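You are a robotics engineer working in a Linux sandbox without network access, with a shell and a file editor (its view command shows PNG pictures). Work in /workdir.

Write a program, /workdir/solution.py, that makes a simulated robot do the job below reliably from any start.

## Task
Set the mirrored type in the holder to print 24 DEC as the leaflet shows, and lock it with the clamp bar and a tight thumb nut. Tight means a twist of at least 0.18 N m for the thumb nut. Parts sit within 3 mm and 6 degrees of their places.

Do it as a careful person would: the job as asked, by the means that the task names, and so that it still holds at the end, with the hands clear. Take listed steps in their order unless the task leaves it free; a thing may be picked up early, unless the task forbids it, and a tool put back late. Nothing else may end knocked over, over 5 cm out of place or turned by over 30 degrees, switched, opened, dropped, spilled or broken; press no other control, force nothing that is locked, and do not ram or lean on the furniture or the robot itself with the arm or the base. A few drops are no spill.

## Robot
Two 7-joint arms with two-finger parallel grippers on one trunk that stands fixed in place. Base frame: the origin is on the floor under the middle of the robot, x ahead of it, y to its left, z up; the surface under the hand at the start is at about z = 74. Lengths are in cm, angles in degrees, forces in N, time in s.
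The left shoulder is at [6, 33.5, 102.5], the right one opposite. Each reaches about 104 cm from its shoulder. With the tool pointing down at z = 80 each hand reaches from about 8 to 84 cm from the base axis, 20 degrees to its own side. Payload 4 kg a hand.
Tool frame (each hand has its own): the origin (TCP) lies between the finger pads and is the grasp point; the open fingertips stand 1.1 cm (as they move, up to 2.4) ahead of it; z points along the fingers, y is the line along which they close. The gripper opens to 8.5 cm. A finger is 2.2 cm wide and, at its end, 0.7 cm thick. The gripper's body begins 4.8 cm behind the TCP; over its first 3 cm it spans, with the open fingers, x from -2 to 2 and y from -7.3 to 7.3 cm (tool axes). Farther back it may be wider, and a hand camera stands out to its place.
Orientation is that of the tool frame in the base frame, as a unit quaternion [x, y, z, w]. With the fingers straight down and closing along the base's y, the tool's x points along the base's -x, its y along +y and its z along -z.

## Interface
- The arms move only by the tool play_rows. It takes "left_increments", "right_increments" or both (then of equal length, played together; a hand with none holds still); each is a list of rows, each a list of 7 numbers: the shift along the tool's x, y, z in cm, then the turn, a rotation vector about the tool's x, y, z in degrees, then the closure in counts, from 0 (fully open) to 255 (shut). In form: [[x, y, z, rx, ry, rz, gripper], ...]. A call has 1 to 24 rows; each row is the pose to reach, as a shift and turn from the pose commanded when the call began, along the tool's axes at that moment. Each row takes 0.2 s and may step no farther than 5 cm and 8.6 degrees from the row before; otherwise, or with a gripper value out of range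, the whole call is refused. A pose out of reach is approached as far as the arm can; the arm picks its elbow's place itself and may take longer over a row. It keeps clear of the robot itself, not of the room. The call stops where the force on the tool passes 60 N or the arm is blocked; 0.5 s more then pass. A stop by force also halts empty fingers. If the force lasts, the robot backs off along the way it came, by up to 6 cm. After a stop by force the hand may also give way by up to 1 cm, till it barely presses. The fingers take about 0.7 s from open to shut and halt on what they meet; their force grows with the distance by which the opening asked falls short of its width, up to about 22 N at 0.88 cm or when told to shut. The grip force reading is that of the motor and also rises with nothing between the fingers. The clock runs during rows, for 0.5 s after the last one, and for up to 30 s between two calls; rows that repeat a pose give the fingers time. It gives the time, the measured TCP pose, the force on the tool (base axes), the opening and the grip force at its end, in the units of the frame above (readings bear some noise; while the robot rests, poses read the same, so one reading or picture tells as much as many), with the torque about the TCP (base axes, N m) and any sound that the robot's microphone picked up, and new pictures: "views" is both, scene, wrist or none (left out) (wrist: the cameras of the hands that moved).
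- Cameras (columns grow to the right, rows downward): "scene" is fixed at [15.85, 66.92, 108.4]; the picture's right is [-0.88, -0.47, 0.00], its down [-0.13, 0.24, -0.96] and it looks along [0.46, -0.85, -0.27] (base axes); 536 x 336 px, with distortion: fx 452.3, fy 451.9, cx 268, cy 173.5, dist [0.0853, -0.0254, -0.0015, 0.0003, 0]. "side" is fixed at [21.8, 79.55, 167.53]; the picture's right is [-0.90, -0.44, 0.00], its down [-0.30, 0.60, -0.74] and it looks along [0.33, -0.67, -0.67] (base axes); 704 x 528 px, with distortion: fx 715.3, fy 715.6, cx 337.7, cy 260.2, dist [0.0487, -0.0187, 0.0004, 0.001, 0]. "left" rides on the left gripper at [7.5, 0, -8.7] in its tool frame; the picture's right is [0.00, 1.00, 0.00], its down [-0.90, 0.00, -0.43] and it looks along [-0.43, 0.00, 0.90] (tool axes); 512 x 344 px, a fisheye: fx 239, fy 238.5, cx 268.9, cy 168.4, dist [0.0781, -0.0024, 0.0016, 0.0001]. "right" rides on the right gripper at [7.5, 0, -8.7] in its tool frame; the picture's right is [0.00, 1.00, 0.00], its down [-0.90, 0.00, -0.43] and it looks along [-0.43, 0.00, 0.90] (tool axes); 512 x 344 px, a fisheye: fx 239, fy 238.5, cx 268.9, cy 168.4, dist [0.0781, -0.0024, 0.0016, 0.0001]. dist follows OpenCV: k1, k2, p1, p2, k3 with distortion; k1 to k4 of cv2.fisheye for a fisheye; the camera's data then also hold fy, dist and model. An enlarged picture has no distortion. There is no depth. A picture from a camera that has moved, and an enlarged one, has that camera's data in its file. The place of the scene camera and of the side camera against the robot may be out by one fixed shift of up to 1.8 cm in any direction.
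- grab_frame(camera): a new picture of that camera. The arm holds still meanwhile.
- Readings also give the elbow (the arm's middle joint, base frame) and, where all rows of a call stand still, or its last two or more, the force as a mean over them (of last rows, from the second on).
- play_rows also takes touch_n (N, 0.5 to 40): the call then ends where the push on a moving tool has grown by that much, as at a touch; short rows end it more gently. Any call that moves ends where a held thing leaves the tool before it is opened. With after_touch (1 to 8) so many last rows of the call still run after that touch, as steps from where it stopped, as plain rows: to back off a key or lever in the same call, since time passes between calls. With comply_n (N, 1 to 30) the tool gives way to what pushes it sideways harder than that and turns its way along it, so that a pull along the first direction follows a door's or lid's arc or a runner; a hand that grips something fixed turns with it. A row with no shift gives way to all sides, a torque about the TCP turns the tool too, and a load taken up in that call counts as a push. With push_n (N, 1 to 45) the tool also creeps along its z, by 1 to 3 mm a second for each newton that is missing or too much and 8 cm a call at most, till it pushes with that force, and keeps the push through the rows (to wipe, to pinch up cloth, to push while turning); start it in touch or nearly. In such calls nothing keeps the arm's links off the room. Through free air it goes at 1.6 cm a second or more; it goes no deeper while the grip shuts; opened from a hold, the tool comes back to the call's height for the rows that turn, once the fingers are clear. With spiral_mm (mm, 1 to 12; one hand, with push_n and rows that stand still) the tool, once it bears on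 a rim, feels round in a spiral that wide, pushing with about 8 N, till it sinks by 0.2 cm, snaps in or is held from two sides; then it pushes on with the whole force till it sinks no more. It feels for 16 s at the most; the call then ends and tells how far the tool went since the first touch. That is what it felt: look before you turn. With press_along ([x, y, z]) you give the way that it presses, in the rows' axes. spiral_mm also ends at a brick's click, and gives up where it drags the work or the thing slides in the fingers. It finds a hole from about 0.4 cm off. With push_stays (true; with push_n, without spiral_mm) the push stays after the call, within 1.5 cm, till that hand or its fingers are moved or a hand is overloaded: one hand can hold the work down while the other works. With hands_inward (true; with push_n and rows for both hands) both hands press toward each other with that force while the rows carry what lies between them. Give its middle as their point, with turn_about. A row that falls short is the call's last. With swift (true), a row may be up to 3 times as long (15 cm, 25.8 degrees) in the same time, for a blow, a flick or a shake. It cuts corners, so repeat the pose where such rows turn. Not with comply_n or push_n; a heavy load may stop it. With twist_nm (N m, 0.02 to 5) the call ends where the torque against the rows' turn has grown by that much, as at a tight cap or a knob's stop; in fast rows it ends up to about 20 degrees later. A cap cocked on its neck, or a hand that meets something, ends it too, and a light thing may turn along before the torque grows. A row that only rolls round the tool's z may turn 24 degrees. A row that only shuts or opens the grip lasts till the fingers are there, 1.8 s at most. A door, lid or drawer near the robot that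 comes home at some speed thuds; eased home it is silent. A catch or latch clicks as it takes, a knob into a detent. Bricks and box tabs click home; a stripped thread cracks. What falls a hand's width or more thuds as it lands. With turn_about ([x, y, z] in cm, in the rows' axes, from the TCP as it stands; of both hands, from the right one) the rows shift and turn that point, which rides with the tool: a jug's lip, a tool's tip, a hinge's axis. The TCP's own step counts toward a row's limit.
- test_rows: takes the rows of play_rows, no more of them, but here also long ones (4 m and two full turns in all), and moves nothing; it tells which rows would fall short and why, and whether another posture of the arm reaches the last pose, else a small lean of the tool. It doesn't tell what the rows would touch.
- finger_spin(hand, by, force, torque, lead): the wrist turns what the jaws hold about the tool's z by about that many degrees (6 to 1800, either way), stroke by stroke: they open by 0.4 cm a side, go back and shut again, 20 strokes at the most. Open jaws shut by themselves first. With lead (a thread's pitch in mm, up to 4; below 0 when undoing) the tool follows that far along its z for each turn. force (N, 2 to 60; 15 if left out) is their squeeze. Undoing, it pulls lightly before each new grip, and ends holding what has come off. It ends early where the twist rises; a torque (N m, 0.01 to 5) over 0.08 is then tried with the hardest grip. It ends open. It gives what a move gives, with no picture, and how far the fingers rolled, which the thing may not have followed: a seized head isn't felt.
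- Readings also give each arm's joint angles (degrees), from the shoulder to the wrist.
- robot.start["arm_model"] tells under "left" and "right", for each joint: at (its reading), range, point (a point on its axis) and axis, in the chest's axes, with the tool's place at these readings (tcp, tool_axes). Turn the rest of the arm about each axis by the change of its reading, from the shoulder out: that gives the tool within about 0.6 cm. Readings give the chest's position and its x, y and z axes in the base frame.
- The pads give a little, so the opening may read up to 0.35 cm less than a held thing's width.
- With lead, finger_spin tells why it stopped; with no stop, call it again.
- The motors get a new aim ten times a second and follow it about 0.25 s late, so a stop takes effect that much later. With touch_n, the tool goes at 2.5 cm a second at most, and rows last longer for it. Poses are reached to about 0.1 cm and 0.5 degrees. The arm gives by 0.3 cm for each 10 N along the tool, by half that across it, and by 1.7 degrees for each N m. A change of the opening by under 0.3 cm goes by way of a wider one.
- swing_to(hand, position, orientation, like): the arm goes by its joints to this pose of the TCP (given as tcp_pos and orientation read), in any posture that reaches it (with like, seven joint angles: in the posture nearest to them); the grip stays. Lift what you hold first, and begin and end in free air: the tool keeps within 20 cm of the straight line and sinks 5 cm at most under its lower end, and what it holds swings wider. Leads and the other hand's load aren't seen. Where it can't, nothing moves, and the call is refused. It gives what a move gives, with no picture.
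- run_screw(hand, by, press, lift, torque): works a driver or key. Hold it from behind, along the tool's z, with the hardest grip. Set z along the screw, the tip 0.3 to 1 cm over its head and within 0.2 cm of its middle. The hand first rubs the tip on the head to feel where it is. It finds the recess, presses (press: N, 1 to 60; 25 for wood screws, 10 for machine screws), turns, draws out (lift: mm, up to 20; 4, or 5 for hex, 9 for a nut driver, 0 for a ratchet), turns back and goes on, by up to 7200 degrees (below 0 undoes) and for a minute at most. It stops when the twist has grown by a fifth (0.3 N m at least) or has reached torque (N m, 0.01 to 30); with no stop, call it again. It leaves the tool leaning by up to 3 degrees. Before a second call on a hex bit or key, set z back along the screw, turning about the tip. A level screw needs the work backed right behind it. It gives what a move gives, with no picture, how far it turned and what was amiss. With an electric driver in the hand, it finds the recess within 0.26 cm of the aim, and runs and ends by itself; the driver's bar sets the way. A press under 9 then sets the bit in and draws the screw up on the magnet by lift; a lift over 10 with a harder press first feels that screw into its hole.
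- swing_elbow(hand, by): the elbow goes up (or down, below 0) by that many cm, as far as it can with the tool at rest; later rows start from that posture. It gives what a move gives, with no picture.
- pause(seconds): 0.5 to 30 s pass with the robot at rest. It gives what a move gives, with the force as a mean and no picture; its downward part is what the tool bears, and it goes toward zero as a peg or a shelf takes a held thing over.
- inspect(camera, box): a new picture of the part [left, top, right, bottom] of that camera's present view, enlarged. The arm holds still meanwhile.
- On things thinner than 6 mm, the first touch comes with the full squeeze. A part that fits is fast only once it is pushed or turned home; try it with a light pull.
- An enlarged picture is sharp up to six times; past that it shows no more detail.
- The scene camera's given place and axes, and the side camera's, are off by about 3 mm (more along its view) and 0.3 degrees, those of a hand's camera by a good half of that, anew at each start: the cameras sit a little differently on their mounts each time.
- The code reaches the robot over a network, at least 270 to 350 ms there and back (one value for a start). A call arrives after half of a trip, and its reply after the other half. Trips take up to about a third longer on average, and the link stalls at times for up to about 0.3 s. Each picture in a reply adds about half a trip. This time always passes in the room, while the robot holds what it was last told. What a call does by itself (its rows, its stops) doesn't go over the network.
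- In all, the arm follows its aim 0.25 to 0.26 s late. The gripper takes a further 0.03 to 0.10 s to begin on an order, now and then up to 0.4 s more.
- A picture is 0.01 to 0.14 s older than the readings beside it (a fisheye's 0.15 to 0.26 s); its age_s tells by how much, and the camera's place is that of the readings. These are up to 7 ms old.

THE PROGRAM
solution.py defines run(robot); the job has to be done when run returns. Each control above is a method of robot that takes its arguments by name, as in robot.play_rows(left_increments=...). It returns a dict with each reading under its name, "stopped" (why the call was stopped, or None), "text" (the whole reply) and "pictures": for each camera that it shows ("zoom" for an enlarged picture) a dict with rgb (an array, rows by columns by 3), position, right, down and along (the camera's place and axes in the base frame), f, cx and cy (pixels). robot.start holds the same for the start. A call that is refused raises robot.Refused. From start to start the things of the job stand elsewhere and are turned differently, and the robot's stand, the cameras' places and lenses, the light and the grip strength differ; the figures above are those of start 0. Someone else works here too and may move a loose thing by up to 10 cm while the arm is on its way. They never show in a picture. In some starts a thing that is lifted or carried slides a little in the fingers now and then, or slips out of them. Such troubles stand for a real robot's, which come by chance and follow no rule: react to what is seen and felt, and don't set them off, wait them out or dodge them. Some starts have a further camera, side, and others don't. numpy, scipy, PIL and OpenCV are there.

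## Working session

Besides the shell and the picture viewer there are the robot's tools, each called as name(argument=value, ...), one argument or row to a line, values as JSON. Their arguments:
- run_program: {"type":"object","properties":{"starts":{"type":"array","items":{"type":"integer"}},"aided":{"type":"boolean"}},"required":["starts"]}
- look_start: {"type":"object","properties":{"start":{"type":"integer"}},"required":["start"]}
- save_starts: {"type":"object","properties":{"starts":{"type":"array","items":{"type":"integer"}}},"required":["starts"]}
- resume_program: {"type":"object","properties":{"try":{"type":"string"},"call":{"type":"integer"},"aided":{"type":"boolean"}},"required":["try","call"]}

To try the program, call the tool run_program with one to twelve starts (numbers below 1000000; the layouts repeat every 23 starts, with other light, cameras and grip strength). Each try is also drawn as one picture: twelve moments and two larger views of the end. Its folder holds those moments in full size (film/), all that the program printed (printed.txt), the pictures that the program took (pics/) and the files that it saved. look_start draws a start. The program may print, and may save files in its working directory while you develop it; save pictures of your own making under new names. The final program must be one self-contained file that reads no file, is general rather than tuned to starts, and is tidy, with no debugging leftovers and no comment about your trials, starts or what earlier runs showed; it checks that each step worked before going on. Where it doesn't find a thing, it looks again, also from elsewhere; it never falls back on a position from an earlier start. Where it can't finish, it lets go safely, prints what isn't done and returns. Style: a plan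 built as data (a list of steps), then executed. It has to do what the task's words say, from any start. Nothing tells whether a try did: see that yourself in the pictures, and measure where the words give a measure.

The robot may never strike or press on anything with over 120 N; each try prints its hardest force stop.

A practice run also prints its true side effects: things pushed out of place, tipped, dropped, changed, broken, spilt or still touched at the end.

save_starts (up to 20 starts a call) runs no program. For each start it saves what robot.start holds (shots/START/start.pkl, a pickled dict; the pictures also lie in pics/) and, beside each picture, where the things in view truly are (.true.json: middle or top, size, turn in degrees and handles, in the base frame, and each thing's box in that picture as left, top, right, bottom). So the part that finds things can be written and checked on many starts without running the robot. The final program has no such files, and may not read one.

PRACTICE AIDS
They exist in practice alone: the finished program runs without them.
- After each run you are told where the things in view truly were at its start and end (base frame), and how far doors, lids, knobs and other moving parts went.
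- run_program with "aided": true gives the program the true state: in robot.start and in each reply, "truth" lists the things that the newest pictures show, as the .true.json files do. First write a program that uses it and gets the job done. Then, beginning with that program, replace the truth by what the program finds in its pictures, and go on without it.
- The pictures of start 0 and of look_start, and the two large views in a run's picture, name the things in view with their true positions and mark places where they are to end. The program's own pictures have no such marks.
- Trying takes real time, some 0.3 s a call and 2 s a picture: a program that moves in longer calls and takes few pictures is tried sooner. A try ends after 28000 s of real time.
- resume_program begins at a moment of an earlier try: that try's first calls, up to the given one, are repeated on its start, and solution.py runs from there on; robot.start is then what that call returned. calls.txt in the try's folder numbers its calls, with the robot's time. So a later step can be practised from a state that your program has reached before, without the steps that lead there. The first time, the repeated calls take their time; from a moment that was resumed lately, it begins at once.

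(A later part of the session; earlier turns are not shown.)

```bash
cd /workdir; cat src/4_vision.py src/5_arm.py
```

```text
# ---------------------------------------------------------------- vision

SLANTS = 8  # edge directions told apart in a search


def ramp(value, low, high):
    return np.clip((value - low) / (high - low), 0, 1)


def blur(image, sigma):
    return cv2.GaussianBlur(image.astype(np.float32), (0, 0), sigma)


def sample(image, pixels):
    pixels = np.asarray(pixels, np.float32)
    return cv2.remap(image, pixels[..., 0], pixels[..., 1], cv2.INTER_LINEAR, borderMode=cv2.BORDER_REPLICATE)


def paints_of(tones):
    """How well each pixel goes with each paint, from its lightness, redness and yellowness against the table."""
    light, a, b = cv2.split(tones)
    red, brass = ramp(a - 0.5 * b, 0.35, 0.75), ramp(b - 0.5 * a, 0.5, 0.8)
    grey = ramp(abs(a), 0.16, 0.08) * ramp(abs(b + 0.03), 0.16, 0.09)
    beige = ramp(b, 0.1, 0.18) * (1 - red) * (1 - brass)
    paper = np.maximum(ramp(b, 0.04, 0.08) * ramp(b, 0.24, 0.18) * ramp(light, -0.15, 0.05), ramp(light, 0.25, 0.35))
    return np.stack([beige, red, brass, grey, grey * ramp(light, 0, -0.2), ramp(b, -0.14, -0.22), paper])


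def edges_of(tones):
    """Each pixel's edge, as a complex number: its strength from 0 to 1 and twice its direction."""
    slope = (cv2.Sobel(tones, -1, 1, 0) + 1j * cv2.Sobel(tones, -1, 0, 1)) / 8
    return (slope ** 2).sum(2) / ((abs(slope) ** 2).sum(2) + 0.025 ** 2)


class View:
    """An undistorted picture with its camera."""

    def __init__(self, picture, camera, white, target):
        rgb = picture["rgb"]
        self.camera, self.target = camera, target
        self.f, self.centre = picture["f"], np.array([picture["cx"], picture["cy"]])
        self.size = np.array(rgb.shape[1::-1])
        self.scale = self.f / norm(target - self.eye)
        self.grain = max(0.7, 0.25 * self.scale ** 0.4)
        light = np.log((blur(rgb, self.grain) + 12) / (white + 12)).astype(np.float32)
        r, g, b = cv2.split(np.where(rgb >= 250, light.max(2, keepdims=True), light))
        self.tones = cv2.merge([g, 2 * (r - g), 2 * (g - b)])
        self.paints = paints_of(self.tones)
        self.near_red = cv2.dilate(self.paints[PAINTS.index("red")], np.ones((5, 5)))
        self.free = np.ones(g.shape, np.uint8)
        self.screens = []
        self.coarse = {}

    @property
    def eye(self):
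        return self.camera[:3, 3]

    def project(self, points):
        local = carry(inv(self.camera), points)
        return self.f * local[..., :2] / np.maximum(local[..., 2:], 0.1) + self.centre

    def spot(self, pixel, height):
        """The point at this height that a pixel shows."""
        ray = self.camera[:3, :3] @ np.r_[(pixel - self.centre) / self.f, 1]
        return self.eye + ray * (height - self.eye[2]) / min(ray[2], -1e-3)

    def blank(self, corners):
        """Leave out the part of the picture that a convex body covers."""
        pixels = np.clip(self.project(corners), -2e4, 2e4).astype(np.int32)
        cv2.fillConvexPoly(self.free, cv2.convexHull(pixels), 0)

    def shows(self, pixels):
        cell = np.clip(np.round(pixels).astype(int), 0, self.size - 1)
        return ((pixels > 3) & (pixels < self.size - 4)).all(-1) & (self.free[cell[..., 1], cell[..., 0]] > 0)

    def sees(self, points):
        seen = self.shows(self.project(points))
        for solid, pose in self.screens:
            seen[seen] = ~solid.hides(carry(inv(pose), points[seen]), carry(inv(pose), self.eye))
        return seen

    def cues(self, cell):
        """Maps, from -1 to 1 and in cells of this size, of each paint and each slant of edge; 0 where hidden."""
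        if cell not in self.coarse:
            zoom = min(1.0, 1 / (cell * self.scale))
            tones, free, *paints = (cv2.resize(image, None, fx=zoom, fy=zoom, interpolation=cv2.INTER_AREA)
                                    for image in (self.tones, self.free, *self.paints))
            edge, seen = edges_of(tones), cv2.erode(free, np.ones((3, 3)), borderValue=0)
            edges = [abs(edge) * ramp(np.cos(np.angle(edge) - 2 * np.pi * k / SLANTS), 0.5, 0.9) for k in range(SLANTS)]
            maps = paints + [cv2.dilate(slant, np.ones((3, 3))) for slant in edges]
            self.coarse[cell] = zoom, np.stack([(2 * blur(m, 0.8) - 1) * seen for m in maps])
        return self.coarse[cell]


def patches(view, paint, thickness, area):
    """The middles of the patches of a paint that are at least so thick and so large."""
    mask = (view.paints[PAINTS.index(paint)] > 0.5) * view.free
    mask = cv2.morphologyEx(mask, cv2.MORPH_OPEN, np.ones((int(thickness * view.scale) | 1,) * 2))
    _, _, stats, middles = cv2.connectedComponentsWithStats(mask)
    middles = middles[1:][stats[1:, cv2.CC_STAT_AREA] > area * view.scale ** 2]
    return [view.spot(middle, TABLE + 2.5) for middle in middles]


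def grey_squares(view, side=2.3, cell=0.16):
    """The middles of the cubes that would show the grey, about level squares in a picture: the spacer is one."""
    axis = span(min(26, 400 / view.scale), cell)
    plan = (grid(axis, axis, [0]) + [*view.target[:2], TABLE + 2.6]).reshape(len(axis), len(axis), 3)
    pixels = view.project(plan)
    edge = edges_of(sample(blur(view.tones, 0.4 * cell * view.scale), pixels)) * view.shows(pixels)
    cells = span(side, cell) + 1j * span(side, cell)[:, None]
    squareness = 0
    for slant in np.exp(1j * np.radians(np.arange(0, 90, 10))):
        sides = []
        for normal in slant * 1j ** np.arange(4):
            local = cells / normal
            kernel = np.exp(-0.5 * ((local.real - side / 2) / 0.15) ** 2) * (abs(local.imag) < 0.42 * side)
            sides.append(np.maximum(cv2.filter2D((edge / normal ** 2).real, -1, kernel / kernel.sum()), 0))
        squareness = np.maximum(squareness, np.prod(sides, 0) ** 0.1)
    pale = view.paints[PAINTS.index("grey")] * ramp(view.tones[..., 0], -0.5, -0.3)
    heat = squareness * blur(sample(pale, pixels), 0.4 / cell)
    peaks = (heat == cv2.dilate(heat, np.ones((13, 13)))) & (heat > 0.63)
    return list(plan[peaks][np.argsort(-heat[peaks])] - 1.2 * Z)


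def busiest_dark(view, cell=0.2):
    """Where dark grey things show the most edges: the holder, if it is in the picture."""
    zoom, cues = view.cues(cell)
    heat = blur((cues[-SLANTS:].max(0) > -0.3) * np.maximum(cues[PAINTS.index("dark")], 0), 3.5 / cell)
    return [view.spot(np.array(cv2.minMaxLoc(heat)[3]) / zoom, TABLE + 2)] if heat.max() > 0.1 else []


def search(shape, view, point, ground, paint, turns, spread, cell):
    """Score the shape in each turn, resting on the ground with its paint near the line of sight to the point.

    Gives each turn's best score and pose.
    """
    ray = unit(point - view.eye)
    facing = np.einsum("ijk,ok->oij", shape.normals, -ray @ turns)
    edge_shown = ((facing > 0.05) & shape.bare).any(2) & ((facing.prod(2) < 0) | ~shape.smooth) & ~shape.red
    spot_shown = -ray @ turns @ shape.spot_normals.T > 0.25
    cue = spot_shown & (shape.spot_paints == PAINTS.index(paint))
    useful = cue.sum(1) >= 0.25 * cue.sum(1).max()
    turns, cue, shown = turns[useful], cue[useful], np.c_[spot_shown, edge_shown][useful]
    middle = np.einsum("oij,oj->oi", turns, cue @ shape.spots / cue.sum(1, keepdims=True))
    height = ground - (turns[:, 2] @ shape.hull.T).min(1) + middle[:, 2]
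    origins = view.eye + ray * ((height - view.eye[2]) / ray[2])[:, None] - middle
    axes = view.camera[:3, :3]
    points = (np.vstack([shape.spots, shape.points]) @ turns.transpose(0, 2, 1) + (origins - view.eye)[:, None]) @ axes
    along = np.cross(shape.normals[:, 0], shape.normals[:, 1]) @ turns.transpose(0, 2, 1) @ axes
    rims = points[:, len(shape.spots):]
    along = along[..., :2] - along[..., 2:] * rims[..., :2] / rims[..., 2:]
    slants = np.round(np.arctan2(along[..., 0], -along[..., 1]) * SLANTS / np.pi).astype(int) % SLANTS
    layers = np.c_[np.tile(shape.spot_paints, (len(turns), 1)), len(view.paints) + slants][shown]
    zoom, cues = view.cues(cell)
    lens = np.diag([view.f * zoom, view.f * zoom, 1])
    lens[:2, 2] = (view.centre + 0.5) * zoom
    points, firsts = (lens @ points[shown].T).astype(np.float32, order="C"), np.cumsum(shown.sum(1)) - shown.sum(1)
    offsets, scores = grid(span(spread, 2 * cell), span(spread, 2 * cell), [0]), []
    for offset in (offsets @ axes @ lens.T).astype(np.float32):
        moved = points + offset[:, None]
        column, row = (np.clip(moved[k] / np.maximum(moved[2], 0.1), 0, cues.shape[2 - k] - 1).astype(int) for k in (0, 1))
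        scores.append(np.add.reduceat(cues.take((layers * cues.shape[1] + row) * cues.shape[2] + column), firsts))
    poses = np.tile(np.eye(4), (len(turns), 1, 1))
    poses[:, :3, :3], poses[:, :3, 3] = turns, origins + offsets[np.argmax(scores, 0)]
    return np.max(scores, 0) / (shown.sum(1) + 20), poses


Match = namedtuple("Match", "points pull miss weight")


def match_edges(shape, pose, view, reach):
    """For each edge point in sight: how far off the nearest edge in the picture is, and along what direction."""
    points, pull, red = shape.edges_from(carry(inv(pose), view.eye))
    points, pull = carry(pose, points), pull @ pose[:3, :3].T
    shown = view.sees(points)
    points, pull, red, pixels = points[shown], pull[shown], red[shown], view.project(points[shown])
    if not len(points):
        return Match(points, pull, np.zeros(0), np.zeros(0))
    across = unit(view.project(points + 0.01 * np.cross(pull, unit(points - view.eye))) - pixels)[:, ::-1] * [1, -1]
    scale = ((view.project(points + 0.01 * pull) - pixels) * across).sum(1) / 0.01
    across, scale = across * np.sign(scale)[:, None], abs(scale) + 1e-6
    steps = span(min(np.ceil(reach * scale.max()) + 2, 60), 1.0)
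    line = pixels[:, None] + steps[:, None] * across[:, None]
    aside = 1.5 * view.grain * across[:, None, ::-1] * [1, -1]
    profile = sum(sample(view.tones, line + k * aside) for k in (-1, 0, 1)) / 3
    change, near_red = np.gradient(profile, axis=1), sample(view.near_red, line)
    slope = np.where(red[:, None], np.maximum(-change[..., 1], 0) * near_red, norm(change, axis=2) * (1 - near_red))
    left, mid, right = slope[:, :-2], slope[:, 1:-1], slope[:, 2:]
    offset = (steps[1:-1] + 0.5 * (left - right) / np.minimum(left - 2 * mid + right, -1e-9)) / scale[:, None]
    strength = mid ** 2 / (mid ** 2 + 0.015 ** 2) * ((mid >= left) & (mid > right) & view.shows(line[:, 1:-1]))
    appeal = strength * mid ** 0.5 * np.exp(-1.5 * np.minimum(abs(offset) / reach, 4) ** 2)
    best = np.arange(len(points)), appeal.argmax(1)
    return Match(points, pull, np.clip(offset[best], -2 * reach, 2 * reach), strength[best])


def levers(match, origin):
    """How a small shift and a small turn about the origin move each edge point along its pull."""
    return np.c_[match.pull, np.cross(match.points - origin, match.pull)]


def robust_step(rows, miss, weight, reach, stiffness, strain):
    step = np.zeros(rows.shape[1])
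    for _ in range(4):
        w = weight / (1 + ((miss - rows @ step) / (0.4 * reach)) ** 2) ** 2
        step = np.linalg.solve((rows.T * w) @ rows + stiffness + 0.05 * np.eye(len(step)),
                               (rows.T * w) @ miss - stiffness @ strain)
    return step


def nudged(pose, step, origin):
    return shift(origin + step[:3]) @ turn(np.degrees(step[3:])) @ shift(-origin) @ pose


def strain_of(pose, rest, point):
    return np.r_[carry(pose, point) - carry(rest, point), np.radians(rotvec_of(pose @ inv(rest)))]


def fit(shape, pose, views, reaches, stiffness):
    """Draw the shape's edges onto those in the pictures, held to the given pose by springs of this stiffness."""
    rest = pose
    for reach in reaches:
        origin = carry(pose, shape.middle)
        match = Match(*map(np.concatenate, zip(*(match_edges(shape, pose, view, reach) for view in views))))
        strain = strain_of(pose, rest, shape.middle)
        pose = nudged(pose, robust_step(levers(match, origin), match.miss, match.weight, reach, stiffness, strain), origin)
    return pose


def rate(shape, pose, view, within):
    """How well the picture bears out the shape at this pose, from 0 to 1, and how much of the shape is in it."""
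    match = match_edges(shape, pose, view, 2 * within)
    spots, paints = shape.spots_from(carry(inv(pose), view.eye))
    pixels, shown = view.project(carry(pose, spots)), view.sees(carry(pose, spots))
    if shown.sum() < 5 or len(match.miss) < 5:
        return 0.0, 0.0
    column, row = np.round(pixels[shown]).astype(int).T
    hits = view.paints[paints[shown], row, column]
    painted = np.prod([hits[paints[shown] == paint].mean() for paint in set(paints[shown])])
    return painted * np.mean(match.weight * np.exp(-0.5 * (match.miss / within) ** 2)), shown.mean()


def calibrate(shape, pose, views):
    """Fit a shape that stands level on the table, and the camera's error on its mount, to views from one camera."""
    cameras, fix, rest = [view.camera for view in views], np.eye(4), pose
    stiffness = np.diag([0, 0, 20, 3e5, 3e5, 0] + [0.1] * 3 + [300] * 3)
    for reach in (0.4, 0.4, 0.3, 0.2, 0.15, 0.1, 0.08, 0.06, 0.06):
        matches, rows = [match_edges(shape, pose, view, reach) for view in views], []
        for match, view in zip(matches, views):
            on_camera = levers(match, view.eye).reshape(-1, 2, 3) @ view.camera[:3, :3]
            rows.append(np.c_[levers(match, pose[:3, 3]), -on_camera.reshape(-1, 6)])
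        match = Match(*map(np.concatenate, zip(*matches)))
        strain = np.r_[strain_of(pose, rest, 0 * Z), strain_of(fix, np.eye(4), 0 * Z)]
        step = robust_step(np.vstack(rows), match.miss, match.weight, reach, stiffness, strain)
        pose, fix = nudged(pose, step[:6], pose[:3, 3]), fix @ nudged(np.eye(4), step[6:], 0 * Z)
        for view, camera in zip(views, cameras):
            view.camera = camera @ fix
    return pose, fix
# ---------------------------------------------------------------- arms

DOWN = turn(180 * Y)
CAMERA = shift(7.5, 0, -8.75) @ turn(-25.5 * Y) @ turn(90 * Z)
UPPER_ARM, FOREARM, WRIST_TO_TCP = 42.1, 31.4, 31.0
SHUT = 255
CLEAR_HEIGHT = TABLE + 6.0


def tool_turn(yaw, lean=(0, 0, 0)):
    return turn(lean) @ turn(yaw * Z) @ DOWN


def yaw_and_lean(pose):
    lean = swing(-Z, pose[:3, 2])
    level = turn(-lean) @ spin(pose) @ DOWN
    return np.degrees(np.arctan2(level[1, 0], level[0, 0])), lean


def line(start, goal, step):
    """Evenly spaced poses on the straight way from start to goal."""
    move, rotvec = (goal - start)[:3, 3], rotvec_of(goal @ inv(start))
    count = int(max(norm(move) / step, norm(rotvec) / 6)) + 1
    return [shift(start[:3, 3] + t * move) @ turn(t * rotvec) @ spin(start) for t in np.arange(1, count + 1) / count]


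class Arm:
    """One arm: its moves, its grip and its camera."""

    def __init__(self, robot, side):
        self.robot, self.side = robot, side
        start = robot.start
        self.shoulder = np.add(start["chest position"], start["arm_model"][side]["point"][1])
        self.lens = start["pictures"][side]
        self.white = None
        self.camera_fix = np.eye(4)
        self.camera_shifts = {}
        self.closure = 0
        self.read(start)
        self.aim = self.pose

    def read(self, reply):
        self.pose = shift(reply[self.side + "_tcp_pos"])
        self.pose[:3, :3] = Rotation.from_quat(reply[self.side + "_orientation"]).as_matrix()
        self.width = reply[self.side + "_gripper_width"]
        self.elbow = np.array(reply[self.side + "_elbow"])
        self.force = np.array(reply.get(self.side + "_mean force", reply[self.side + "_ft_force"]))
        self.torque = np.array(reply[self.side + "_wrist_torque"])

    def posture(self, pose, elbow=None):
        """The arm's stretch, wrist bend, wrist roll and elbow at a pose, with the elbow at its highest."""
        wrist = carry(pose, -WRIST_TO_TCP * Z)
        stretch, way = norm(wrist - self.shoulder), unit(wrist - self.shoulder)
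        if elbow is None:
            along = min((UPPER_ARM ** 2 - FOREARM ** 2 + stretch ** 2) / (2 * stretch), UPPER_ARM)
            elbow = self.shoulder + along * way + np.sqrt(UPPER_ARM ** 2 - along ** 2) * unit(Z - way[2] * way)
        forearm = (wrist - elbow) @ pose[:3, :3]
        return stretch, angle(forearm, Z), np.degrees(np.arctan2(forearm[1], forearm[0])), elbow

    def reaches(self, pose, spare=0.5):
        stretch, bend, roll, _ = self.posture(pose)
        return 29 < stretch < UPPER_ARM + FOREARM - spare and 14 < bend < 110 and abs(roll) < 150

    def rows(self, poses):
        steps = [inv(self.aim) @ pose for pose in poses]
        return {self.side + "_increments": [[*map(float, s[:3, 3]), *map(float, rotvec_of(s)), self.closure] for s in steps]}

    def play(self, poses, **how):
        """Go through the poses. Tells why the arm stopped short, or None."""
        for first in range(0, len(poses), 20):
            batch = poses[first:first + 20]
            reply = self.robot.play_rows(**self.rows(batch), **how)
            self.read(reply)
            miss = inv(batch[-1]) @ self.pose
            if reply["stopped"] or norm(miss[:3, 3]) > 1.0 or norm(rotvec_of(miss)) > 2.5:
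                level = norm(rotvec_of(miss)) < 0.8
                self.aim = shift(self.pose[:3, 3]) @ spin(batch[-1] if level else self.pose)
                return reply["stopped"] or "the pose is out of reach"
            self.aim = batch[-1]
        return None

    def move(self, goal, step=2.5, **how):
        return self.play(line(self.aim, goal, step), **how)

    def settle(self, goal, within=0.06):
        """In free air, take out the small error with which the arm came to a pose."""
        for _ in range(4):
            miss, rotvec = (goal - self.pose)[:3, 3], rotvec_of(goal @ inv(self.pose))
            if norm(rotvec) < 0.45:
                rotvec = 0 * rotvec
                if abs(miss[:2]).max() < within and abs(miss[2]) < 2 * within:
                    break
            self.move(shift(self.aim[:3, 3] + 0.8 * miss) @ turn(rotvec) @ spin(self.aim), 0.1)
        self.aim = goal

    def open_to(self, width):
        self.closure = int(np.clip(round((8.54 - width) / 0.03365), 0, SHUT))
        return self.play([self.aim] * 2)

    def shut(self):
        self.closure = SHUT
        return self.play([self.aim] * 3)

    def lifted(self, pose, load=()):
        """The pose raised till the hand and its load clear all that stands on the table."""
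        points = np.vstack([bulk.hull for bulk in hand_bulk(3.0)] + [np.reshape(load, (-1, 3))])
        return shift(0, 0, max(0, CLEAR_HEIGHT - carry(pose, points)[:, 2].min())) @ pose

    def route(self, start, goal, load, detour):
        """Poses over the table from start to goal, turning the way that keeps the wrist within its range."""
        (yaw, lean), (end_yaw, end_lean) = yaw_and_lean(start), yaw_and_lean(goal)
        move, roll_now = (goal - start)[:3, 3], self.posture(self.pose, self.elbow)[2]
        routes = []
        for laps in (-1, 0, 1):
            twist = (end_yaw - yaw + 180) % 360 - 180 + 360 * laps
            count = int(max((norm(move) + 3 * detour) / 3.5, (abs(twist) + norm(end_lean - lean)) / 8)) + 1
            poses = [shift(start[:3, 3] + t * move - detour * np.sin(np.pi * t) * X)
                     @ tool_turn(yaw + t * twist, lean + t * (end_lean - lean)) for t in np.arange(1, count + 1) / count]
            rolls = np.unwrap([roll_now] + [self.posture(pose)[2] for pose in poses], period=360)
            routes.append((abs(rolls[-1]), laps, poses))
        return [self.lifted(pose, load) for pose in min(routes)[2]]

    def raise_elbow(self):
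        sag = self.posture(self.pose)[3][2] - self.elbow[2]
        if sag > 2.5:
            self.read(self.robot.swing_elbow(hand=self.side, by=float(sag)))

    def picture(self, target, radius):
        """An enlarged view of what lies within the radius of a point.

        The camera's given place is steadier than the reading of the tool's, but off by a fixed shift.
        """
        sight = carry(inv(self.pose @ CAMERA), target)
        off, lens = np.radians(angle(sight, Z)), self.lens
        bent = off * (1 + sum(k * off ** (2 * i + 2) for i, k in enumerate(lens["dist"])))
        middle = np.array([lens["cx"], lens["cy"]]) + lens["f"] * bent * unit(sight[:2])
        half, size = lens["f"] * np.arctan(radius / norm(sight)), lens["rgb"].shape[1::-1]
        box = [int(v) for s in (-1, 1) for v in np.clip(middle + s * half, 0, size)]
        picture = self.robot.inspect(camera=self.side, box=box)["pictures"]["zoom"]
        given = shift(picture["position"])
        given[:3, :3] = Rotation.from_matrix(np.c_[picture["right"], picture["down"], picture["along"]]).as_matrix()
        self.camera_shifts.setdefault(given.round(2).tobytes(), (given - self.pose @ CAMERA)[:3, 3])
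        given = shift(-np.mean(list(self.camera_shifts.values()), 0)) @ given
        self.pose = given @ inv(CAMERA)
        if self.white is None:
            self.white = np.median(picture["rgb"], axis=(0, 1))
        view = View(picture, given @ self.camera_fix, self.white, target)
        fingers, rest = hand_bulk(round(self.width, 1))
        for corners in fingers.corners + rest.corners[:3]:
            view.blank(carry(self.pose, corners + 0.08 * np.sign(corners - corners.mean(0))))
        return view
```

```bash
cd /workdir; cat src/3_parts.py | head -5; cat src/6_scene.py src/7_looks.py
```

```text
# The mirrored glyphs as lines, seen from above with the block's foot at the top.
GLYPHS = {
    "2": [[(0.6, 0.58), (0.36, 0.92), (-0.3, 0.92), (-0.6, 0.58), (-0.6, 0.2), (0.6, -0.72), (0.6, -0.92),
           (-0.6, -0.92)]],
    "4": [[(-0.37, -0.92), (-0.37, 0.92), (0.6, -0.35), (-0.65, -0.35)]],
# ---------------------------------------------------------------- finding things

def turns_of(rests, yaws):
    return np.array([(turn(yaw * Z) @ turn(rest))[:3, :3] for rest in rests for yaw in yaws])


UPRIGHT = [0 * Z]
LEANING = [16 * heading(way) for way in range(0, 360, 90)]
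LYING = [90 * Y, -90 * Y, 90 * X, -108 * X]
ANY_WAY_UP = turns_of(UPRIGHT + LEANING + LYING + [180 * X], range(0, 360, 12))
BLANK = "unread block"
PRISMS = {**{glyph: type_block(glyph) for glyph in GLYPHS}, BLANK: [BODY, FOOT], "spacer": SPACER, "nut": NUT,
          "bar": BAR, "holder": HOLDER, "mat": MAT, "leaflet": LEAFLET}
PITCH = {"bar": 0.35, "holder": 0.6, "mat": 1.2, "leaflet": 2.0}
SHAPES = {name: Shape(prisms, PITCH.get(name, 0.25)) for name, prisms in PRISMS.items()}

RELIEF = Prism(oblong(-0.8, 0.8, -1.1, 1.1), 2.8, 3.0)
BULKS = {name: Bulk([BODY, FOOT, RELIEF] if prisms[0] is BODY else prisms, PITCH.get(name, 0.4))
         for name, prisms in PRISMS.items()}

Kind = namedtuple("Kind", "names paint clues turns spread cell least")
RED = Kind([*GLYPHS, "nut"], "red", lambda view: patches(view, "red", 0, 0.3), ANY_WAY_UP, 0.16, 0.08, 0.45)
GREY = Kind(["spacer"], "grey", grey_squares, ANY_WAY_UP, 0.85, 0.07, 0.65)
BRASS = Kind(["bar"], "brass", lambda view: patches(view, "brass", 0.8, 10),
             turns_of(UPRIGHT + [90 * X], range(0, 180, 4)), 2.4, 0.15, 0.55)
BEIGE = Kind([BLANK], "beige", lambda view: patches(view, "beige", 1.4, 3), ANY_WAY_UP, 0.5, 0.08, 0.45)
STEEL = Kind(["holder"], "dark", busiest_dark, turns_of(UPRIGHT, range(0, 360, 4)), 5.0, 0.2, 0.6)
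NAVY = Kind(["mat"], "navy", lambda view: patches(view, "navy", 2, 100), turns_of(UPRIGHT, range(0, 180, 4)), 6, 0.3, 0.6)
PAPER = Kind(["leaflet"], "paper", lambda view: [view.target], turns_of([63 * X], range(-120, -59, 3)), 18, 0.5, 0.3)
Thing = namedtuple("Thing", "name pose quality share")


def recognise(kind, view, point, ground):
    """The thing of this kind that best explains what the picture shows at the point."""
    guesses = []
    for name in kind.names:
        scores, poses = search(SHAPES[name], view, point, ground, kind.paint, kind.turns, kind.spread, kind.cell)
        guesses += [(score, name, pose) for score, pose in zip(scores, poses)]
    tried, things = [], []
    for _, name, pose in sorted(guesses, key=lambda guess: -guess[0])[:80]:
        if len(tried) < 5 and all(name != n or norm(rotvec_of(pose @ inv(p))) > 40 for n, p in tried):
            tried.append((name, pose))
            shape = SHAPES[name]
            stiffness = np.diag([0, 0, 1] + [shape.radius ** 3 * 0.1] * 2 + [0])
            pose = fit(shape, pose, [view], kind.cell * np.array([4, 3, 2, 2, 1.5, 1.2, 1]), stiffness)
            things.append(Thing(name, pose, *rate(shape, pose, view, 0.6 * kind.cell)))
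    return max(things, key=lambda thing: thing.quality)


def middle_of(thing):
    return carry(thing.pose, SHAPES[thing.name].middle)


def gap_between(bulk, pose, other, other_pose):
    """About how far apart two bodies are; below zero if they overlap."""
    relative = inv(other_pose) @ pose
    apart = norm(carry(relative, bulk.middle) - other.middle) - bulk.radius - other.radius
    if apart > 5:
        return apart
    return min(other.gaps(carry(relative, bulk.skin)).min(), bulk.gaps(carry(inv(relative), other.skin)).min())


class Scene:
    """What stands where on the table."""

    def __init__(self):
        self.things = []
        self.seated = set()

    def get(self, name):
        return next((thing for thing in self.things if thing.name == name), None)

    def forget(self, name):
        self.things = [thing for thing in self.things if thing.name != name]
        self.seated.discard(name)

    def drop(self, old):
        self.things = [thing for thing in self.things if thing is not old]

    def put(self, name, pose):
        self.forget(name)
        self.things.append(Thing(name, pose, 1.0, 1.0))

    def seat(self, name, pose):
        self.put(name, pose)
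        self.seated.add(name)

    def add(self, new):
        """Take in a sighting, unless it is at odds with a better one."""
        def clashes(thing):
            apart = norm(middle_of(thing) - middle_of(new))
            if thing.name == new.name:
                return apart < {"mat": 10, BLANK: 1.5}.get(new.name, np.inf)
            return apart < 1.5 and not {thing.name, new.name} & {"mat", "holder"}

        def worth(thing):
            return thing.quality * thing.share * (0.5 if thing.name == BLANK else 1)

        if all(worth(thing) < worth(new) for thing in self.things if clashes(thing)):
            self.things = [thing for thing in self.things if not clashes(thing)] + [new]

    def is_new(self, view, point, paint):
        """Whether a patch of this paint lies on the table, and no thing that is known well accounts for it."""
        end = view.spot(view.project(point), TABLE)
        for thing in self.things:
            has_paint = PAINTS.index(paint) in SHAPES[thing.name].spot_paints and thing.share > 0.9
            if has_paint or thing.name == "leaflet" or paint == "grey" and thing.name != "mat":
                if BULKS[thing.name].hides(carry(inv(thing.pose), [end]), carry(inv(thing.pose), view.eye))[0]:
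                    return False
        return 33 < point[0] < 95 and abs(point[1]) < 62

    def ground(self, point):
        """The height on which a thing at this place most likely stands."""
        height = 0
        for thing in self.things:
            x, y, _ = carry(inv(thing.pose), point)
            if thing.name == "mat":
                height = max(height, 0.6 * ramp(max(abs(x) - 9.5, abs(y) - 7.5), 1, -1))
            elif thing.name == "holder" and abs(x) < 8 and abs(y + 2) < 3.7:
                height = max(height, 2.1)
        return TABLE + height

    def screen(self, view, name, pose):
        """Tell the view what may hide parts of the named thing."""
        middle = carry(pose, SHAPES[name].middle)
        view.screens = [(BULKS[thing.name], thing.pose) for thing in self.things
                        if thing.name not in (name, "mat", "leaflet", BLANK) and norm(middle_of(thing) - middle) < 11]

    def room(self, bulk, pose, but=None):
        """The gap between a body and the nearest thing, the table included. Loose things count as a little larger."""
        gaps = [gap_between(bulk, pose, BULKS[thing.name], thing.pose) - 0.25 * (thing.name not in self.seated)
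                for thing in self.things if thing.name != but]
        return min(gaps + [carry(pose, bulk.hull)[:, 2].min() - TABLE])

    def free_round(self, name, pose):
        """The gap between the named part, were it at this pose, and the nearest other thing."""
        return min(gap_between(BULKS[name], pose, BULKS[thing.name], thing.pose) + 2.5 * (thing.name == "mat")
                   for thing in self.things if thing.name != name)
# ---------------------------------------------------------------- looking about

TILES = {"left": [(66, 10), (68, 38), (48, 40), (48, 12)], "right": [(66, -10), (68, -36), (48, -38), (48, -12)]}
SIGHTS = [unit(np.array([-np.tan(np.radians(down)), np.tan(np.radians(aside)), 1]))
          for down in (12, 0, 24) for aside in (0, -20, 20)]


class Lookout:
    """Moves the arms, one at a time, through free air and keeps the scene up to date."""

    def __init__(self, robot):
        self.arms = {side: Arm(robot, side) for side in ("left", "right")}
        self.scene = Scene()
        self.arm = None

    def misses_leaflet(self, pose, width=8.5, margin=2.0):
        leaflet = self.scene.get("leaflet")
        return not leaflet or all(gap_between(bulk, pose, BULKS["leaflet"], leaflet.pose) > margin
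                                  for bulk in hand_bulk(width))

    def travel(self, arm, goal, load=()):
        """Go up, over the table and down to the goal. The load is given as points in the tool frame."""
        start = arm.lifted(arm.aim, load)
        for detour in (0, 5, 10, 16):
            poses = arm.route(start, goal, load, detour)
            if all(self.misses_leaflet(pose, round(arm.width, 1), 0.8) for pose in poses[:-2]):
                break
        else:
            raise Trouble("the leaflet is in the way")
        stopped = arm.play(line(arm.aim, start, 1.5) + poses + line(poses[-1], goal, 1.0))
        if stopped:
            raise Mishap(f"the {arm.side} arm stopped on its way: {stopped}")
        arm.raise_elbow()

    def park(self, arm):
        side = np.sign(arm.shoulder[1])
        self.travel(arm, shift(42, 38 * side, 100) @ tool_turn(90 * side))

    def use(self, side):
        """Make way for this arm."""
        if self.arm is not self.arms[side]:
            self.park(self.arms["left" if side == "right" else "right"])
            self.arm = self.arms[side]
            self.arm.raise_elbow()
        return self.arm

    def look(self, target, distance, radius, way=Z, yaw=None):
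        """A view of the target from about this distance and way, with the tool at about this yaw if one is given."""
        arm, target = self.arm, np.array(target, float)
        outward = np.cross(unit((target - arm.shoulder) * [1, 1, 0]), Z)
        wish, effort = (yaw_and_lean(arm.aim)[0], 0.1) if yaw is None else (yaw, 0.5)
        choices = []
        for twist, lean, (rank, sight) in product(range(-180, 180, 20), (0, 14, 28, 42), enumerate(SIGHTS)):
            tool = tool_turn(wish + twist, lean * outward)
            back = -tool[:3, :3] @ sight
            pose = shift(target + distance * back) @ tool @ shift(-CAMERA[:3, 3])
            choices.append((angle(back, way) + effort * abs(twist) + 0.2 * lean + 0.7 * rank, len(choices), pose))
        for _, _, pose in sorted(choices):
            pose = arm.lifted(pose)
            if arm.reaches(pose, 1.5) and self.misses_leaflet(pose):
                self.travel(arm, pose)
                return arm.picture(target, radius)
        raise Trouble(f"the {arm.side} camera can't get near {target.round()}")

    def notice(self, view, kinds=(NAVY, RED, BRASS, BEIGE, GREY)):
        """Add to the scene what is new in the view, with a closer picture of each small thing."""
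        for kind in kinds:
            for point in kind.clues(view):
                if kind is GREY and self.scene.get("spacer") and self.scene.get("spacer").share > 0.9:
                    break
                inside = view.shows(view.project(point + grid((-1, 1), (-1, 1), [0]))).all()
                if not (inside and self.scene.is_new(view, point, kind.paint)):
                    continue
                close = view
                if kind.cell * view.scale < 2.2 and kind.cell < 0.2:
                    close = self.arm.picture(point, 2.2 * SHAPES[kind.names[0]].radius ** 0.8)
                    point = min(kind.clues(close), key=lambda clue: norm(clue - point), default=point)
                thing = recognise(kind, close, point, self.scene.ground(point) if kind.cell < 0.2 else TABLE)
                if thing.name in GLYPHS and angle(thing.pose[:3, 2], close.eye - point) > 62:
                    thing = thing._replace(name=BLANK)
                print("   seen", getattr(close, "number", 0), thing.name, middle_of(thing).round(1), round(thing.quality, 2), round(thing.share, 2))  # DEV
                if thing.quality > kind.least and thing.share > 0.6:
                    self.scene.add(thing)

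    def find_leaflet(self):
        for y, way in ((4, heading(170, 60)), (-8, heading(160, 50)), (16, heading(185, 55))):
            view = self.look((86, y, 87), 44, 36, way)
            thing = recognise(PAPER, view, view.target, TABLE)
            print("   seen", view.number, thing.name, middle_of(thing).round(1), rotvec_of(thing.pose).round(), round(thing.quality, 2), round(thing.share, 2))  # DEV
            if thing.quality > PAPER.least:
                self.scene.add(thing)
            if thing.quality > 1.5 * PAPER.least:
                break
        if not self.scene.get("leaflet"):
            raise Trouble("the leaflet is not to be seen")

    def find_holder(self):
        for x, y in ((62, 2), (64, -14), (64, 18), (48, 0), (56, -28), (56, 32)):
            self.notice(self.look((x, y, TABLE), 32, 20), [STEEL])
            if self.scene.get("holder"):
                return
        raise Trouble("the holder is not to be seen")

    def measure_holder(self):
        """Look at the holder from all round, to learn just where it is and how the camera sits on the hand."""
        holder = self.scene.get("holder")
        middle = carry(holder.pose, (0, -2, SHELF))
        side = np.sign(self.arm.shoulder[1])
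        views = [self.look(middle, distance, 11, heading(side * yaw + 180, lean), side * yaw) for yaw, distance, lean in
                 ((80, 17, 25), (100, 28, 0), (170, 22, 15), (250, 28, 20), (270, 17, 25))]
        rough = recognise(STEEL, views[1], middle, TABLE).pose
        level = shift(*rough[:2, 3], TABLE) @ turn(rotvec_of(rough)[2] * Z)
        pose, fix = calibrate(SHAPES["holder"], level, views)
        quality = np.mean([rate(SHAPES["holder"], pose, view, 0.05)[0] for view in views])
        print("   holder", pose[:3, 3].round(2), rotvec_of(pose).round(2), "fix", fix[:3, 3].round(2), rotvec_of(fix).round(2), round(quality, 2))  # DEV
        if quality < 0.5:
            raise Trouble("the holder could not be measured")
        self.arm.camera_fix = self.arm.camera_fix @ fix
        self.scene.seat("holder", (pose + holder.pose) / 2 if "holder" in self.scene.seated else pose)

    def survey(self, way=Z):
        for x, y in TILES[self.arm.side]:
            self.notice(self.look((x, y, TABLE + 1), 29, 19, way))

    def look_at(self, target, distance, radius, way=Z):
        """A view with the arm that is nearer to the target, unless the one in use is near enough."""
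        if abs(target[1] - self.arm.shoulder[1]) > 45:
            self.use("left" if target[1] > 0 else "right")
        return self.look(target, distance, radius, way)

    def read_blanks(self):
        """Look at the face of each block whose glyph has not shown yet."""
        for thing in [thing for thing in self.scene.things if thing.name == BLANK]:
            self.scene.drop(thing)
            self.notice(self.look_at(middle_of(thing), 20, 7, unit(thing.pose[:3, 2] + 1.05 * Z)))

    def find(self, name, near=None):
        """Look for a thing: round the given place, then all over the table from several sides."""
        def searches():
            for way in (Z, heading(150, 25)) * (near is not None):
                yield self.notice(self.look_at((*near[:2], TABLE + 1), 30, 19, way))
                yield self.read_blanks()
            yield self.read_blanks()
            for way in (heading(120, 25), heading(240, 25)):
                for side in sorted(self.arms, key=lambda side: side != self.arm.side):
                    self.use(side)
                    yield self.survey(way)
                    yield self.read_blanks()

        if self.scene.get(name) or any(self.scene.get(name) for _ in searches()):
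            return
        blank = self.scene.get(BLANK)
        if not blank or name not in GLYPHS:
            raise Trouble(f"{name} is not to be seen")
        self.scene.drop(blank)
        self.scene.put(name, blank.pose)
```

```bash
cd /workdir; cat src/8_grips.py src/9_job.py
```

```text
# ---------------------------------------------------------------- choosing how to take a part

# A grip is the tool's pose in the part's frame; a move takes a part with it to a goal.
Grip = namedtuple("Grip", "cost tool width")
Move = namedtuple("Move", "side grip symmetry opening goal final")
Handle = namedtuple("Handle", "core sides depths slides symmetries")
BLOCK_HANDLE = Handle(1.4 * Z, ((Y, 2.4), (X, 2.2)), (0.1, -0.15, -0.4), (0, 0.25, 0.5, 0.75), (0,))
HANDLES = {
    "bar": Handle(0.54 * Z, ((Y, 3.78), (Z, 1.08)), (0, -0.2, -0.45), (0, 1.2), (0, 180)),
    "nut": Handle(2.05 * Z, ((Y, 2.7),), (0.45, 0.2, -0.1), (0,), range(0, 360, 30)),
}
FOOT_BULK = Bulk([FOOT], 0.3)
STAGES = sorted(product(range(41, 60, 3), range(-15, 16, 3)), key=lambda spot: norm(np.subtract(spot, (48, 0))))


@lru_cache(None)
def grips_of(name):
    """The ways of pinching a part, the surest first."""
    handle, grips = HANDLES.get(name, BLOCK_HANDLE), []
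    slides = sorted({side * slide for slide in handle.slides for side in (-1, 1)})
    leans = [0] + [side * lean for lean in (8, 16, 24, 32, 45, 58, 75, 90, 105, 122, 135, 150, 165) for side in (-1, 1)]
    for (axis, width), side, lean, skew in product(handle.sides, (1, -1), leans + [180], (0, -4, 4, -8, 8)):
        across, down = side * axis, -Y if axis is Z else -Z
        tool = np.eye(4)
        tool[:3, :3] = np.c_[np.cross(across, down), across, down]
        tool = tool @ turn(lean * Y) @ turn(skew * X)
        for (shallow, depth), slide in product(enumerate(handle.depths), slides):
            pose = shift(handle.core) @ tool @ shift(slide, 0, depth - tip_ahead(width))
            grips.append(Grip(6 * shallow + 8 * abs(slide) + 8 * abs(skew), pose, width))
    return grips


class Planner:
    """Chooses an arm, a grip and, where the part can't go straight to its place, a spot to set it down on the way."""

    def __init__(self, arms, scene):
        self.arms, self.scene = arms, scene

    def fits(self, name, pose, width):
        fingers, rest = hand_bulk(round(width, 1))
        return self.scene.room(fingers, pose, name) > 0.1 and self.scene.room(rest, pose, name) > 0.7

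    def reaches(self, arm, pose):
        return arm.reaches(pose) and arm.reaches(arm.lifted(pose @ shift(0, 0, -3)) @ shift(0, 0, -1.5), 0.2)

    def opening_for(self, name, pose, grip):
        """The opening with which the hand gets round the part, or None."""
        fingers = hand_bulk(grip.width)[0]
        if name not in HANDLES and gap_between(fingers, grip.tool, FOOT_BULK, np.eye(4)) < 0.25:
            return None
        if self.fits(name, pose, grip.width):
            for spare in (2.0, 1.2, 0.6):
                if all(self.fits(name, pose @ shift(0, 0, -back), grip.width + spare) for back in (0, 1.5, 3)):
                    return grip.width + spare
        return None

    def can_leave(self, arm, name, pose, width):
        return self.reaches(arm, pose) and all(self.fits(name, shift(0, 0, rise) @ pose, width + spare)
                                               for rise, spare in ((0, -0.2), (0, 0.5), (1.5, -0.2), (1.5, 0.5)))

    def takes(self, name, grips, in_use):
        """The arms and grips that can take the part where it lies, the best first."""
        choices, pose = [], self.scene.get(name).pose
        for degrees in HANDLES.get(name, BLOCK_HANDLE).symmetries:
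            symmetry = turn(degrees * Z)
            for grip in grips:
                tool = pose @ symmetry @ grip.tool
                lean = angle(tool[:3, 2], -Z)
                for side in self.arms if lean < 62 else ():
                    cost = grip.cost + 0.5 * lean + 4 * (side != in_use) + 0.03 * angle(tool[:3, 0], self.arms[side].aim[:3, 0])
                    choices.append((cost, len(choices), side, grip, symmetry, tool))
        for _, _, side, grip, symmetry, tool in sorted(choices):
            if self.reaches(self.arms[side], tool):
                yield side, grip, symmetry, tool

    def stage_for(self, arm, name, grip, rests):
        """A pose on a free spot of the table, in reach of both arms, at which this grip can leave the part."""
        bulk, now = BULKS[name], yaw_and_lean(arm.aim)[0]
        for rest in (turn(rest) for rest in rests if angle((turn(rest) @ grip.tool)[:3, 2], -Z) < 62):
            rest = shift(-carry(rest, bulk.middle) * [1, 1, 0] - carry(rest, bulk.hull)[:, 2].min() * Z) @ rest
            yaws = now - yaw_and_lean(rest @ grip.tool)[0] + np.array(sorted(range(-180, 180, 30), key=abs))
            for margin, (x, y), yaw in product((4.5, 2.8), STAGES, yaws):
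                pose = shift(x, y, TABLE) @ turn(yaw * Z) @ rest
                if self.reaches(arm, pose @ grip.tool) and self.scene.free_round(name, pose) > margin:
                    if self.can_leave(arm, name, pose @ grip.tool, grip.width + 0.7):
                        return pose
        return None

    def move_for(self, name, places, in_use):
        """The next move that brings the part nearer to one of these places, which are all alike."""
        limit = {"nut": 1, "bar": 17}.get(name, 33)
        final = [grip for grip in grips_of(name) if angle(grip.tool[:3, 2], -Z) < limit and abs(grip.tool[1, 1]) > 0.9999]
        for side, grip, symmetry, tool in self.takes(name, final, in_use):
            goal = next((place for place in places if self.can_leave(self.arms[side], name, place @ grip.tool, grip.width)), None)
            opening = goal is not None and self.opening_for(name, tool, grip)
            if opening:
                return Move(side, grip, symmetry, opening, goal, True)
        rests = UPRIGHT if self.scene.get(name).pose[2, 2] > -0.6 else LYING[:3]
        usable = [grip for grip in grips_of(name) if any(angle((turn(rest) @ grip.tool)[:3, 2], -Z) < 62 for rest in rests)]
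        for side, grip, symmetry, tool in self.takes(name, usable, in_use):
            opening = self.opening_for(name, tool, grip)
            goal = self.stage_for(self.arms[side], name, grip, rests) if opening else None
            if goal is not None:
                return Move(side, grip, symmetry, opening, goal, False)
        raise Trouble(f"no hand can take {name}")
# ---------------------------------------------------------------- handling

Load = namedtuple("Load", "name pose width")
REACHES = (0.4, 0.3, 0.2, 0.12, 0.08, 0.06)
END_WALL, BAR_DROP = 6.715, 1.45


class Setter(Lookout):
    """Takes the parts, one by one, to their places in the holder."""

    def __init__(self, robot):
        super().__init__(robot)
        self.robot = robot
        self.planner = Planner(self.arms, self.scene)
        self.load = None

    @property
    def holder(self):
        return self.scene.get("holder").pose

    def track(self, name, guesses, views, stiffness=np.zeros((6, 6))):
        """The best fit of a part to the views, starting from each of the guesses."""
        shape, things = SHAPES[name], []
        for view in views:
            self.scene.screen(view, name, guesses[0])
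        for guess in guesses:
            pose = fit(shape, guess, views, REACHES, stiffness)
            things.append(Thing(name, pose, *np.mean([rate(shape, pose, view, 0.05) for view in views], 0)))
        return max(things, key=lambda thing: thing.quality)

    def measure(self, name, hover):
        """Fix a part's pose from two sides, ending at the hover pose. Tells whether it is still about where it was."""
        thing, arm = self.scene.get(name), self.arm
        middle, radius = middle_of(thing), SHAPES[name].radius + 1.5
        way = Z if angle(carry(hover, CAMERA[:3, 3]) - middle, Z) > 18 else -hover[:3, 2]
        views = [self.look(middle, 15 + radius, radius, way, yaw_and_lean(hover)[0])]
        self.travel(arm, hover)
        views.append(arm.picture(middle, radius))
        turns = (0,) if name in HANDLES else (0, 90, 180, 270)
        found = self.track(name, [thing.pose @ turn(degrees * Z) for degrees in turns], views)
        print("   measure", name, views[0].number, middle_of(found).round(2), "moved", (middle_of(found) - middle).round(2), rotvec_of(inv(thing.pose) @ found.pose).round(), "q", round(found.quality, 2), round(found.share, 2))  # DEV
        self.scene.forget(name)
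        if found.quality < 0.45:
            self.notice(views[1])
            self.find(name, middle)
            return False
        self.scene.put(name, found.pose)
        return True

    def approach(self, name, places):
        """Bring a hand over the part, look at it afresh, and give the move to make from there."""
        for _ in range(6):
            self.find(name)
            move = self.planner.move_for(name, places, self.arm.side)
            arm = self.use(move.side)
            hover = arm.lifted(self.grasp_of(name, move) @ shift(0, 0, -3))
            if self.measure(name, hover):
                move = self.planner.move_for(name, places, arm.side)
                miss = inv(hover) @ arm.lifted(self.grasp_of(name, move) @ shift(0, 0, -3))
                if move.side == arm.side and norm(miss[:3, 3]) < 3 and norm(rotvec_of(miss)) < 35:
                    return move
        raise Trouble(f"{name} could not be measured")

    def grasp_of(self, name, move):
        return self.scene.get(name).pose @ move.symmetry @ move.grip.tool

    def pick(self, name, move):
        arm, grasp = self.arm, self.grasp_of(name, move)
        print("   pick", name, move.side, "final" if move.final else "stage", "tool", move.grip.tool[:3, 3].round(2), "lean", round(angle(move.grip.tool[:3, 2], -Z)), "cost", move.grip.cost, "open", move.opening, "yaw", round(yaw_and_lean(grasp)[0]), np.round(arm.posture(grasp)[:3]))  # DEV
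        arm.open_to(move.opening)
        if arm.move(grasp @ shift(0, 0, -3), 0.8, touch_n=8) or arm.move(grasp, 0.3, touch_n=6):
            raise Mishap(f"the fingers met something on their way to {name}")
        arm.shut()
        pose = inv(arm.pose) @ self.scene.get(name).pose @ move.symmetry
        core = HANDLES.get(name, BLOCK_HANDLE).core
        planned = inv(move.grip.tool)
        self.load = Load(name, shift((carry(pose, core) - carry(planned, core)) * [1, 0, 1]) @ planned, move.grip.width)
        print("   shut", arm.width, "arm error", (arm.pose - grasp)[:3, 3].round(2), arm.force)  # DEV
        self.check_hold()
        self.scene.forget(name)
        self.regard()
        self.rise(0.5)
        self.check_hold()

    def check_hold(self):
        if not -0.5 < self.arm.width - self.load.width < 0.3:
            name, self.load = self.load.name, None
            raise Mishap(f"{name} is not in the fingers")

    def outline(self):
        """The corners of what the hand holds, in the tool frame."""
        return carry(self.load.pose, BULKS[self.load.name].hull) if self.load else ()

    def rise(self, step):
        self.arm.move(self.arm.lifted(self.arm.aim, self.outline()), step)

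    def regard(self):
        """See how the part sits in the fingers now. It can slide and turn in the plane of the pads."""
        arm, (name, held, width) = self.arm, self.load
        shape = SHAPES[name]
        view = arm.picture(carry(arm.pose @ held, shape.middle), shape.radius + 1.2)
        axes = np.kron(np.eye(2), arm.pose[:3, :3])
        stiffness = axes @ np.diag([0.3, 30, 0.3, 300, 1, 300]) @ axes.T
        found = self.track(name, [arm.pose @ held], [view], stiffness)
        print("   in hand", view.number, (carry(inv(arm.pose) @ found.pose, shape.middle) - carry(held, shape.middle)).round(2), rotvec_of(inv(arm.pose) @ found.pose @ inv(held)).round(1), "q", round(found.quality, 2), round(found.share, 2), "w", arm.width)  # DEV
        self.load = Load(name, inv(arm.pose) @ found.pose, width)

    def bring(self, goal):
        """Carry the part to just over a goal, and see how it sits in the fingers there."""
        self.travel(self.arm, self.arm.lifted(goal @ inv(self.load.pose), self.outline()), self.outline())
        self.check_hold()
        self.regard()

    def feed(self, goal, step, force):
        """Move the part toward a pose till it touches. Gives what is left of the way, in that pose's axes."""
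        stopped = self.arm.move(goal @ inv(self.load.pose), step, touch_n=force)
        self.check_hold()
        left = (inv(goal) @ self.arm.pose @ self.load.pose)[:3, 3]
        print("   feed", (inv(self.holder) @ goal)[:3, 3].round(2), "left", left.round(2), "F", (self.arm.force @ self.holder[:3, :3]).round(1), stopped and stopped[:30])  # DEV
        return left

    def release(self, spare):
        arm, (name, held, width) = self.arm, self.load
        self.scene.put(name, arm.pose @ held)
        self.load = None
        arm.open_to(width + spare)
        self.rise(0.5)
        arm.open_to(8.5)

    def set_down(self, goal):
        self.bring(goal)
        self.feed(shift(0, 0, 0.6) @ goal, 0.5, 4)
        self.feed(shift(0, 0, -0.6) @ goal, 0.15, 3)
        self.release(1.2)

    def lay_type(self, place):
        """Lower a block into the channel a little short of its place, then slide it up to its neighbour."""
        last = (inv(self.holder) @ place)[0, 3] < 3 - END_WALL - 1
        entry = place @ shift(-0.15 if last else -0.35, 0, 0)
        self.bring(entry)
        self.feed(entry @ shift(0, 0, 3.3), 0.4, 4)
        self.feed(entry @ shift(0, 0, 1.3), 0.3, 4)
        if self.feed(entry @ shift(0, 0, -0.3), 0.15, 8)[2] > 0.6:
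            raise Mishap(f"{self.load.name} did not go down into the channel")
        here = self.arm.aim @ self.load.pose
        self.feed(here @ shift(0.55, 0, 0.05), 0.1, 2.5)
        self.release(0.5)

    def lay_bar(self, place):
        self.bring(place)
        self.feed(place @ shift(0, 0, 2.6), 0.3, 4)
        if self.feed(place @ shift(0, 0, BAR_DROP - 0.4), 0.12, 3)[2] > 0.85:
            raise Mishap("the bar did not go over the stud")
        self.release(0.6)

    def is_seated(self, name, places):
        if not self.measure(name, self.arm.aim):
            return False
        pose = self.scene.get(name).pose
        misses = [inv(place) @ pose @ turn(degrees * Z) for place in places for degrees in HANDLES.get(name, BLOCK_HANDLE).symmetries]
        miss = min(misses, key=lambda miss: norm(rotvec_of(miss)))
        print("   seat", name, miss[:3, 3].round(2), rotvec_of(miss).round(1))  # DEV
        if norm(miss[:3, 3]) < 0.27 and norm(rotvec_of(miss)) < 4:
            self.scene.seat(name, pose)
        return name in self.scene.seated

    def fetch(self, name, places):
        """Get the part into a hand with a grip that suits one of its places. Gives that place."""
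        for _ in range(5):
            move = self.approach(name, places)
            self.pick(name, move)
            if move.final:
                return move.goal
            self.set_down(move.goal)
        raise Trouble(f"no grip on {name} suits its place")

    def set_type(self, name, slot):
        place = self.holder @ shift(END_WALL - 1.1 - 2.2 * slot, ROW_Y, FLOOR)
        self.lay_type(self.fetch(name, [place]))
        if not self.is_seated(name, [place]):
            raise Mishap(f"{name} is not in its place")

    def set_bar(self):
        place = self.holder @ shift(0, 0, SHELF)
        self.fetch("bar", [shift(0, 0, BAR_DROP) @ place])
        self.lay_bar(place)
        if not self.is_seated("bar", [place]):
            raise Mishap("the bar is not in its place")

    def get_ready(self):
        self.use("left")
        self.look((50, 15, TABLE), 30, 19)
        self.find_leaflet()
        self.find_holder()
        self.measure_holder()
        self.survey()
        self.use("right")
        self.look((50, -15, TABLE), 30, 19)
        self.measure_holder()
        self.survey()
        self.read_blanks()
```

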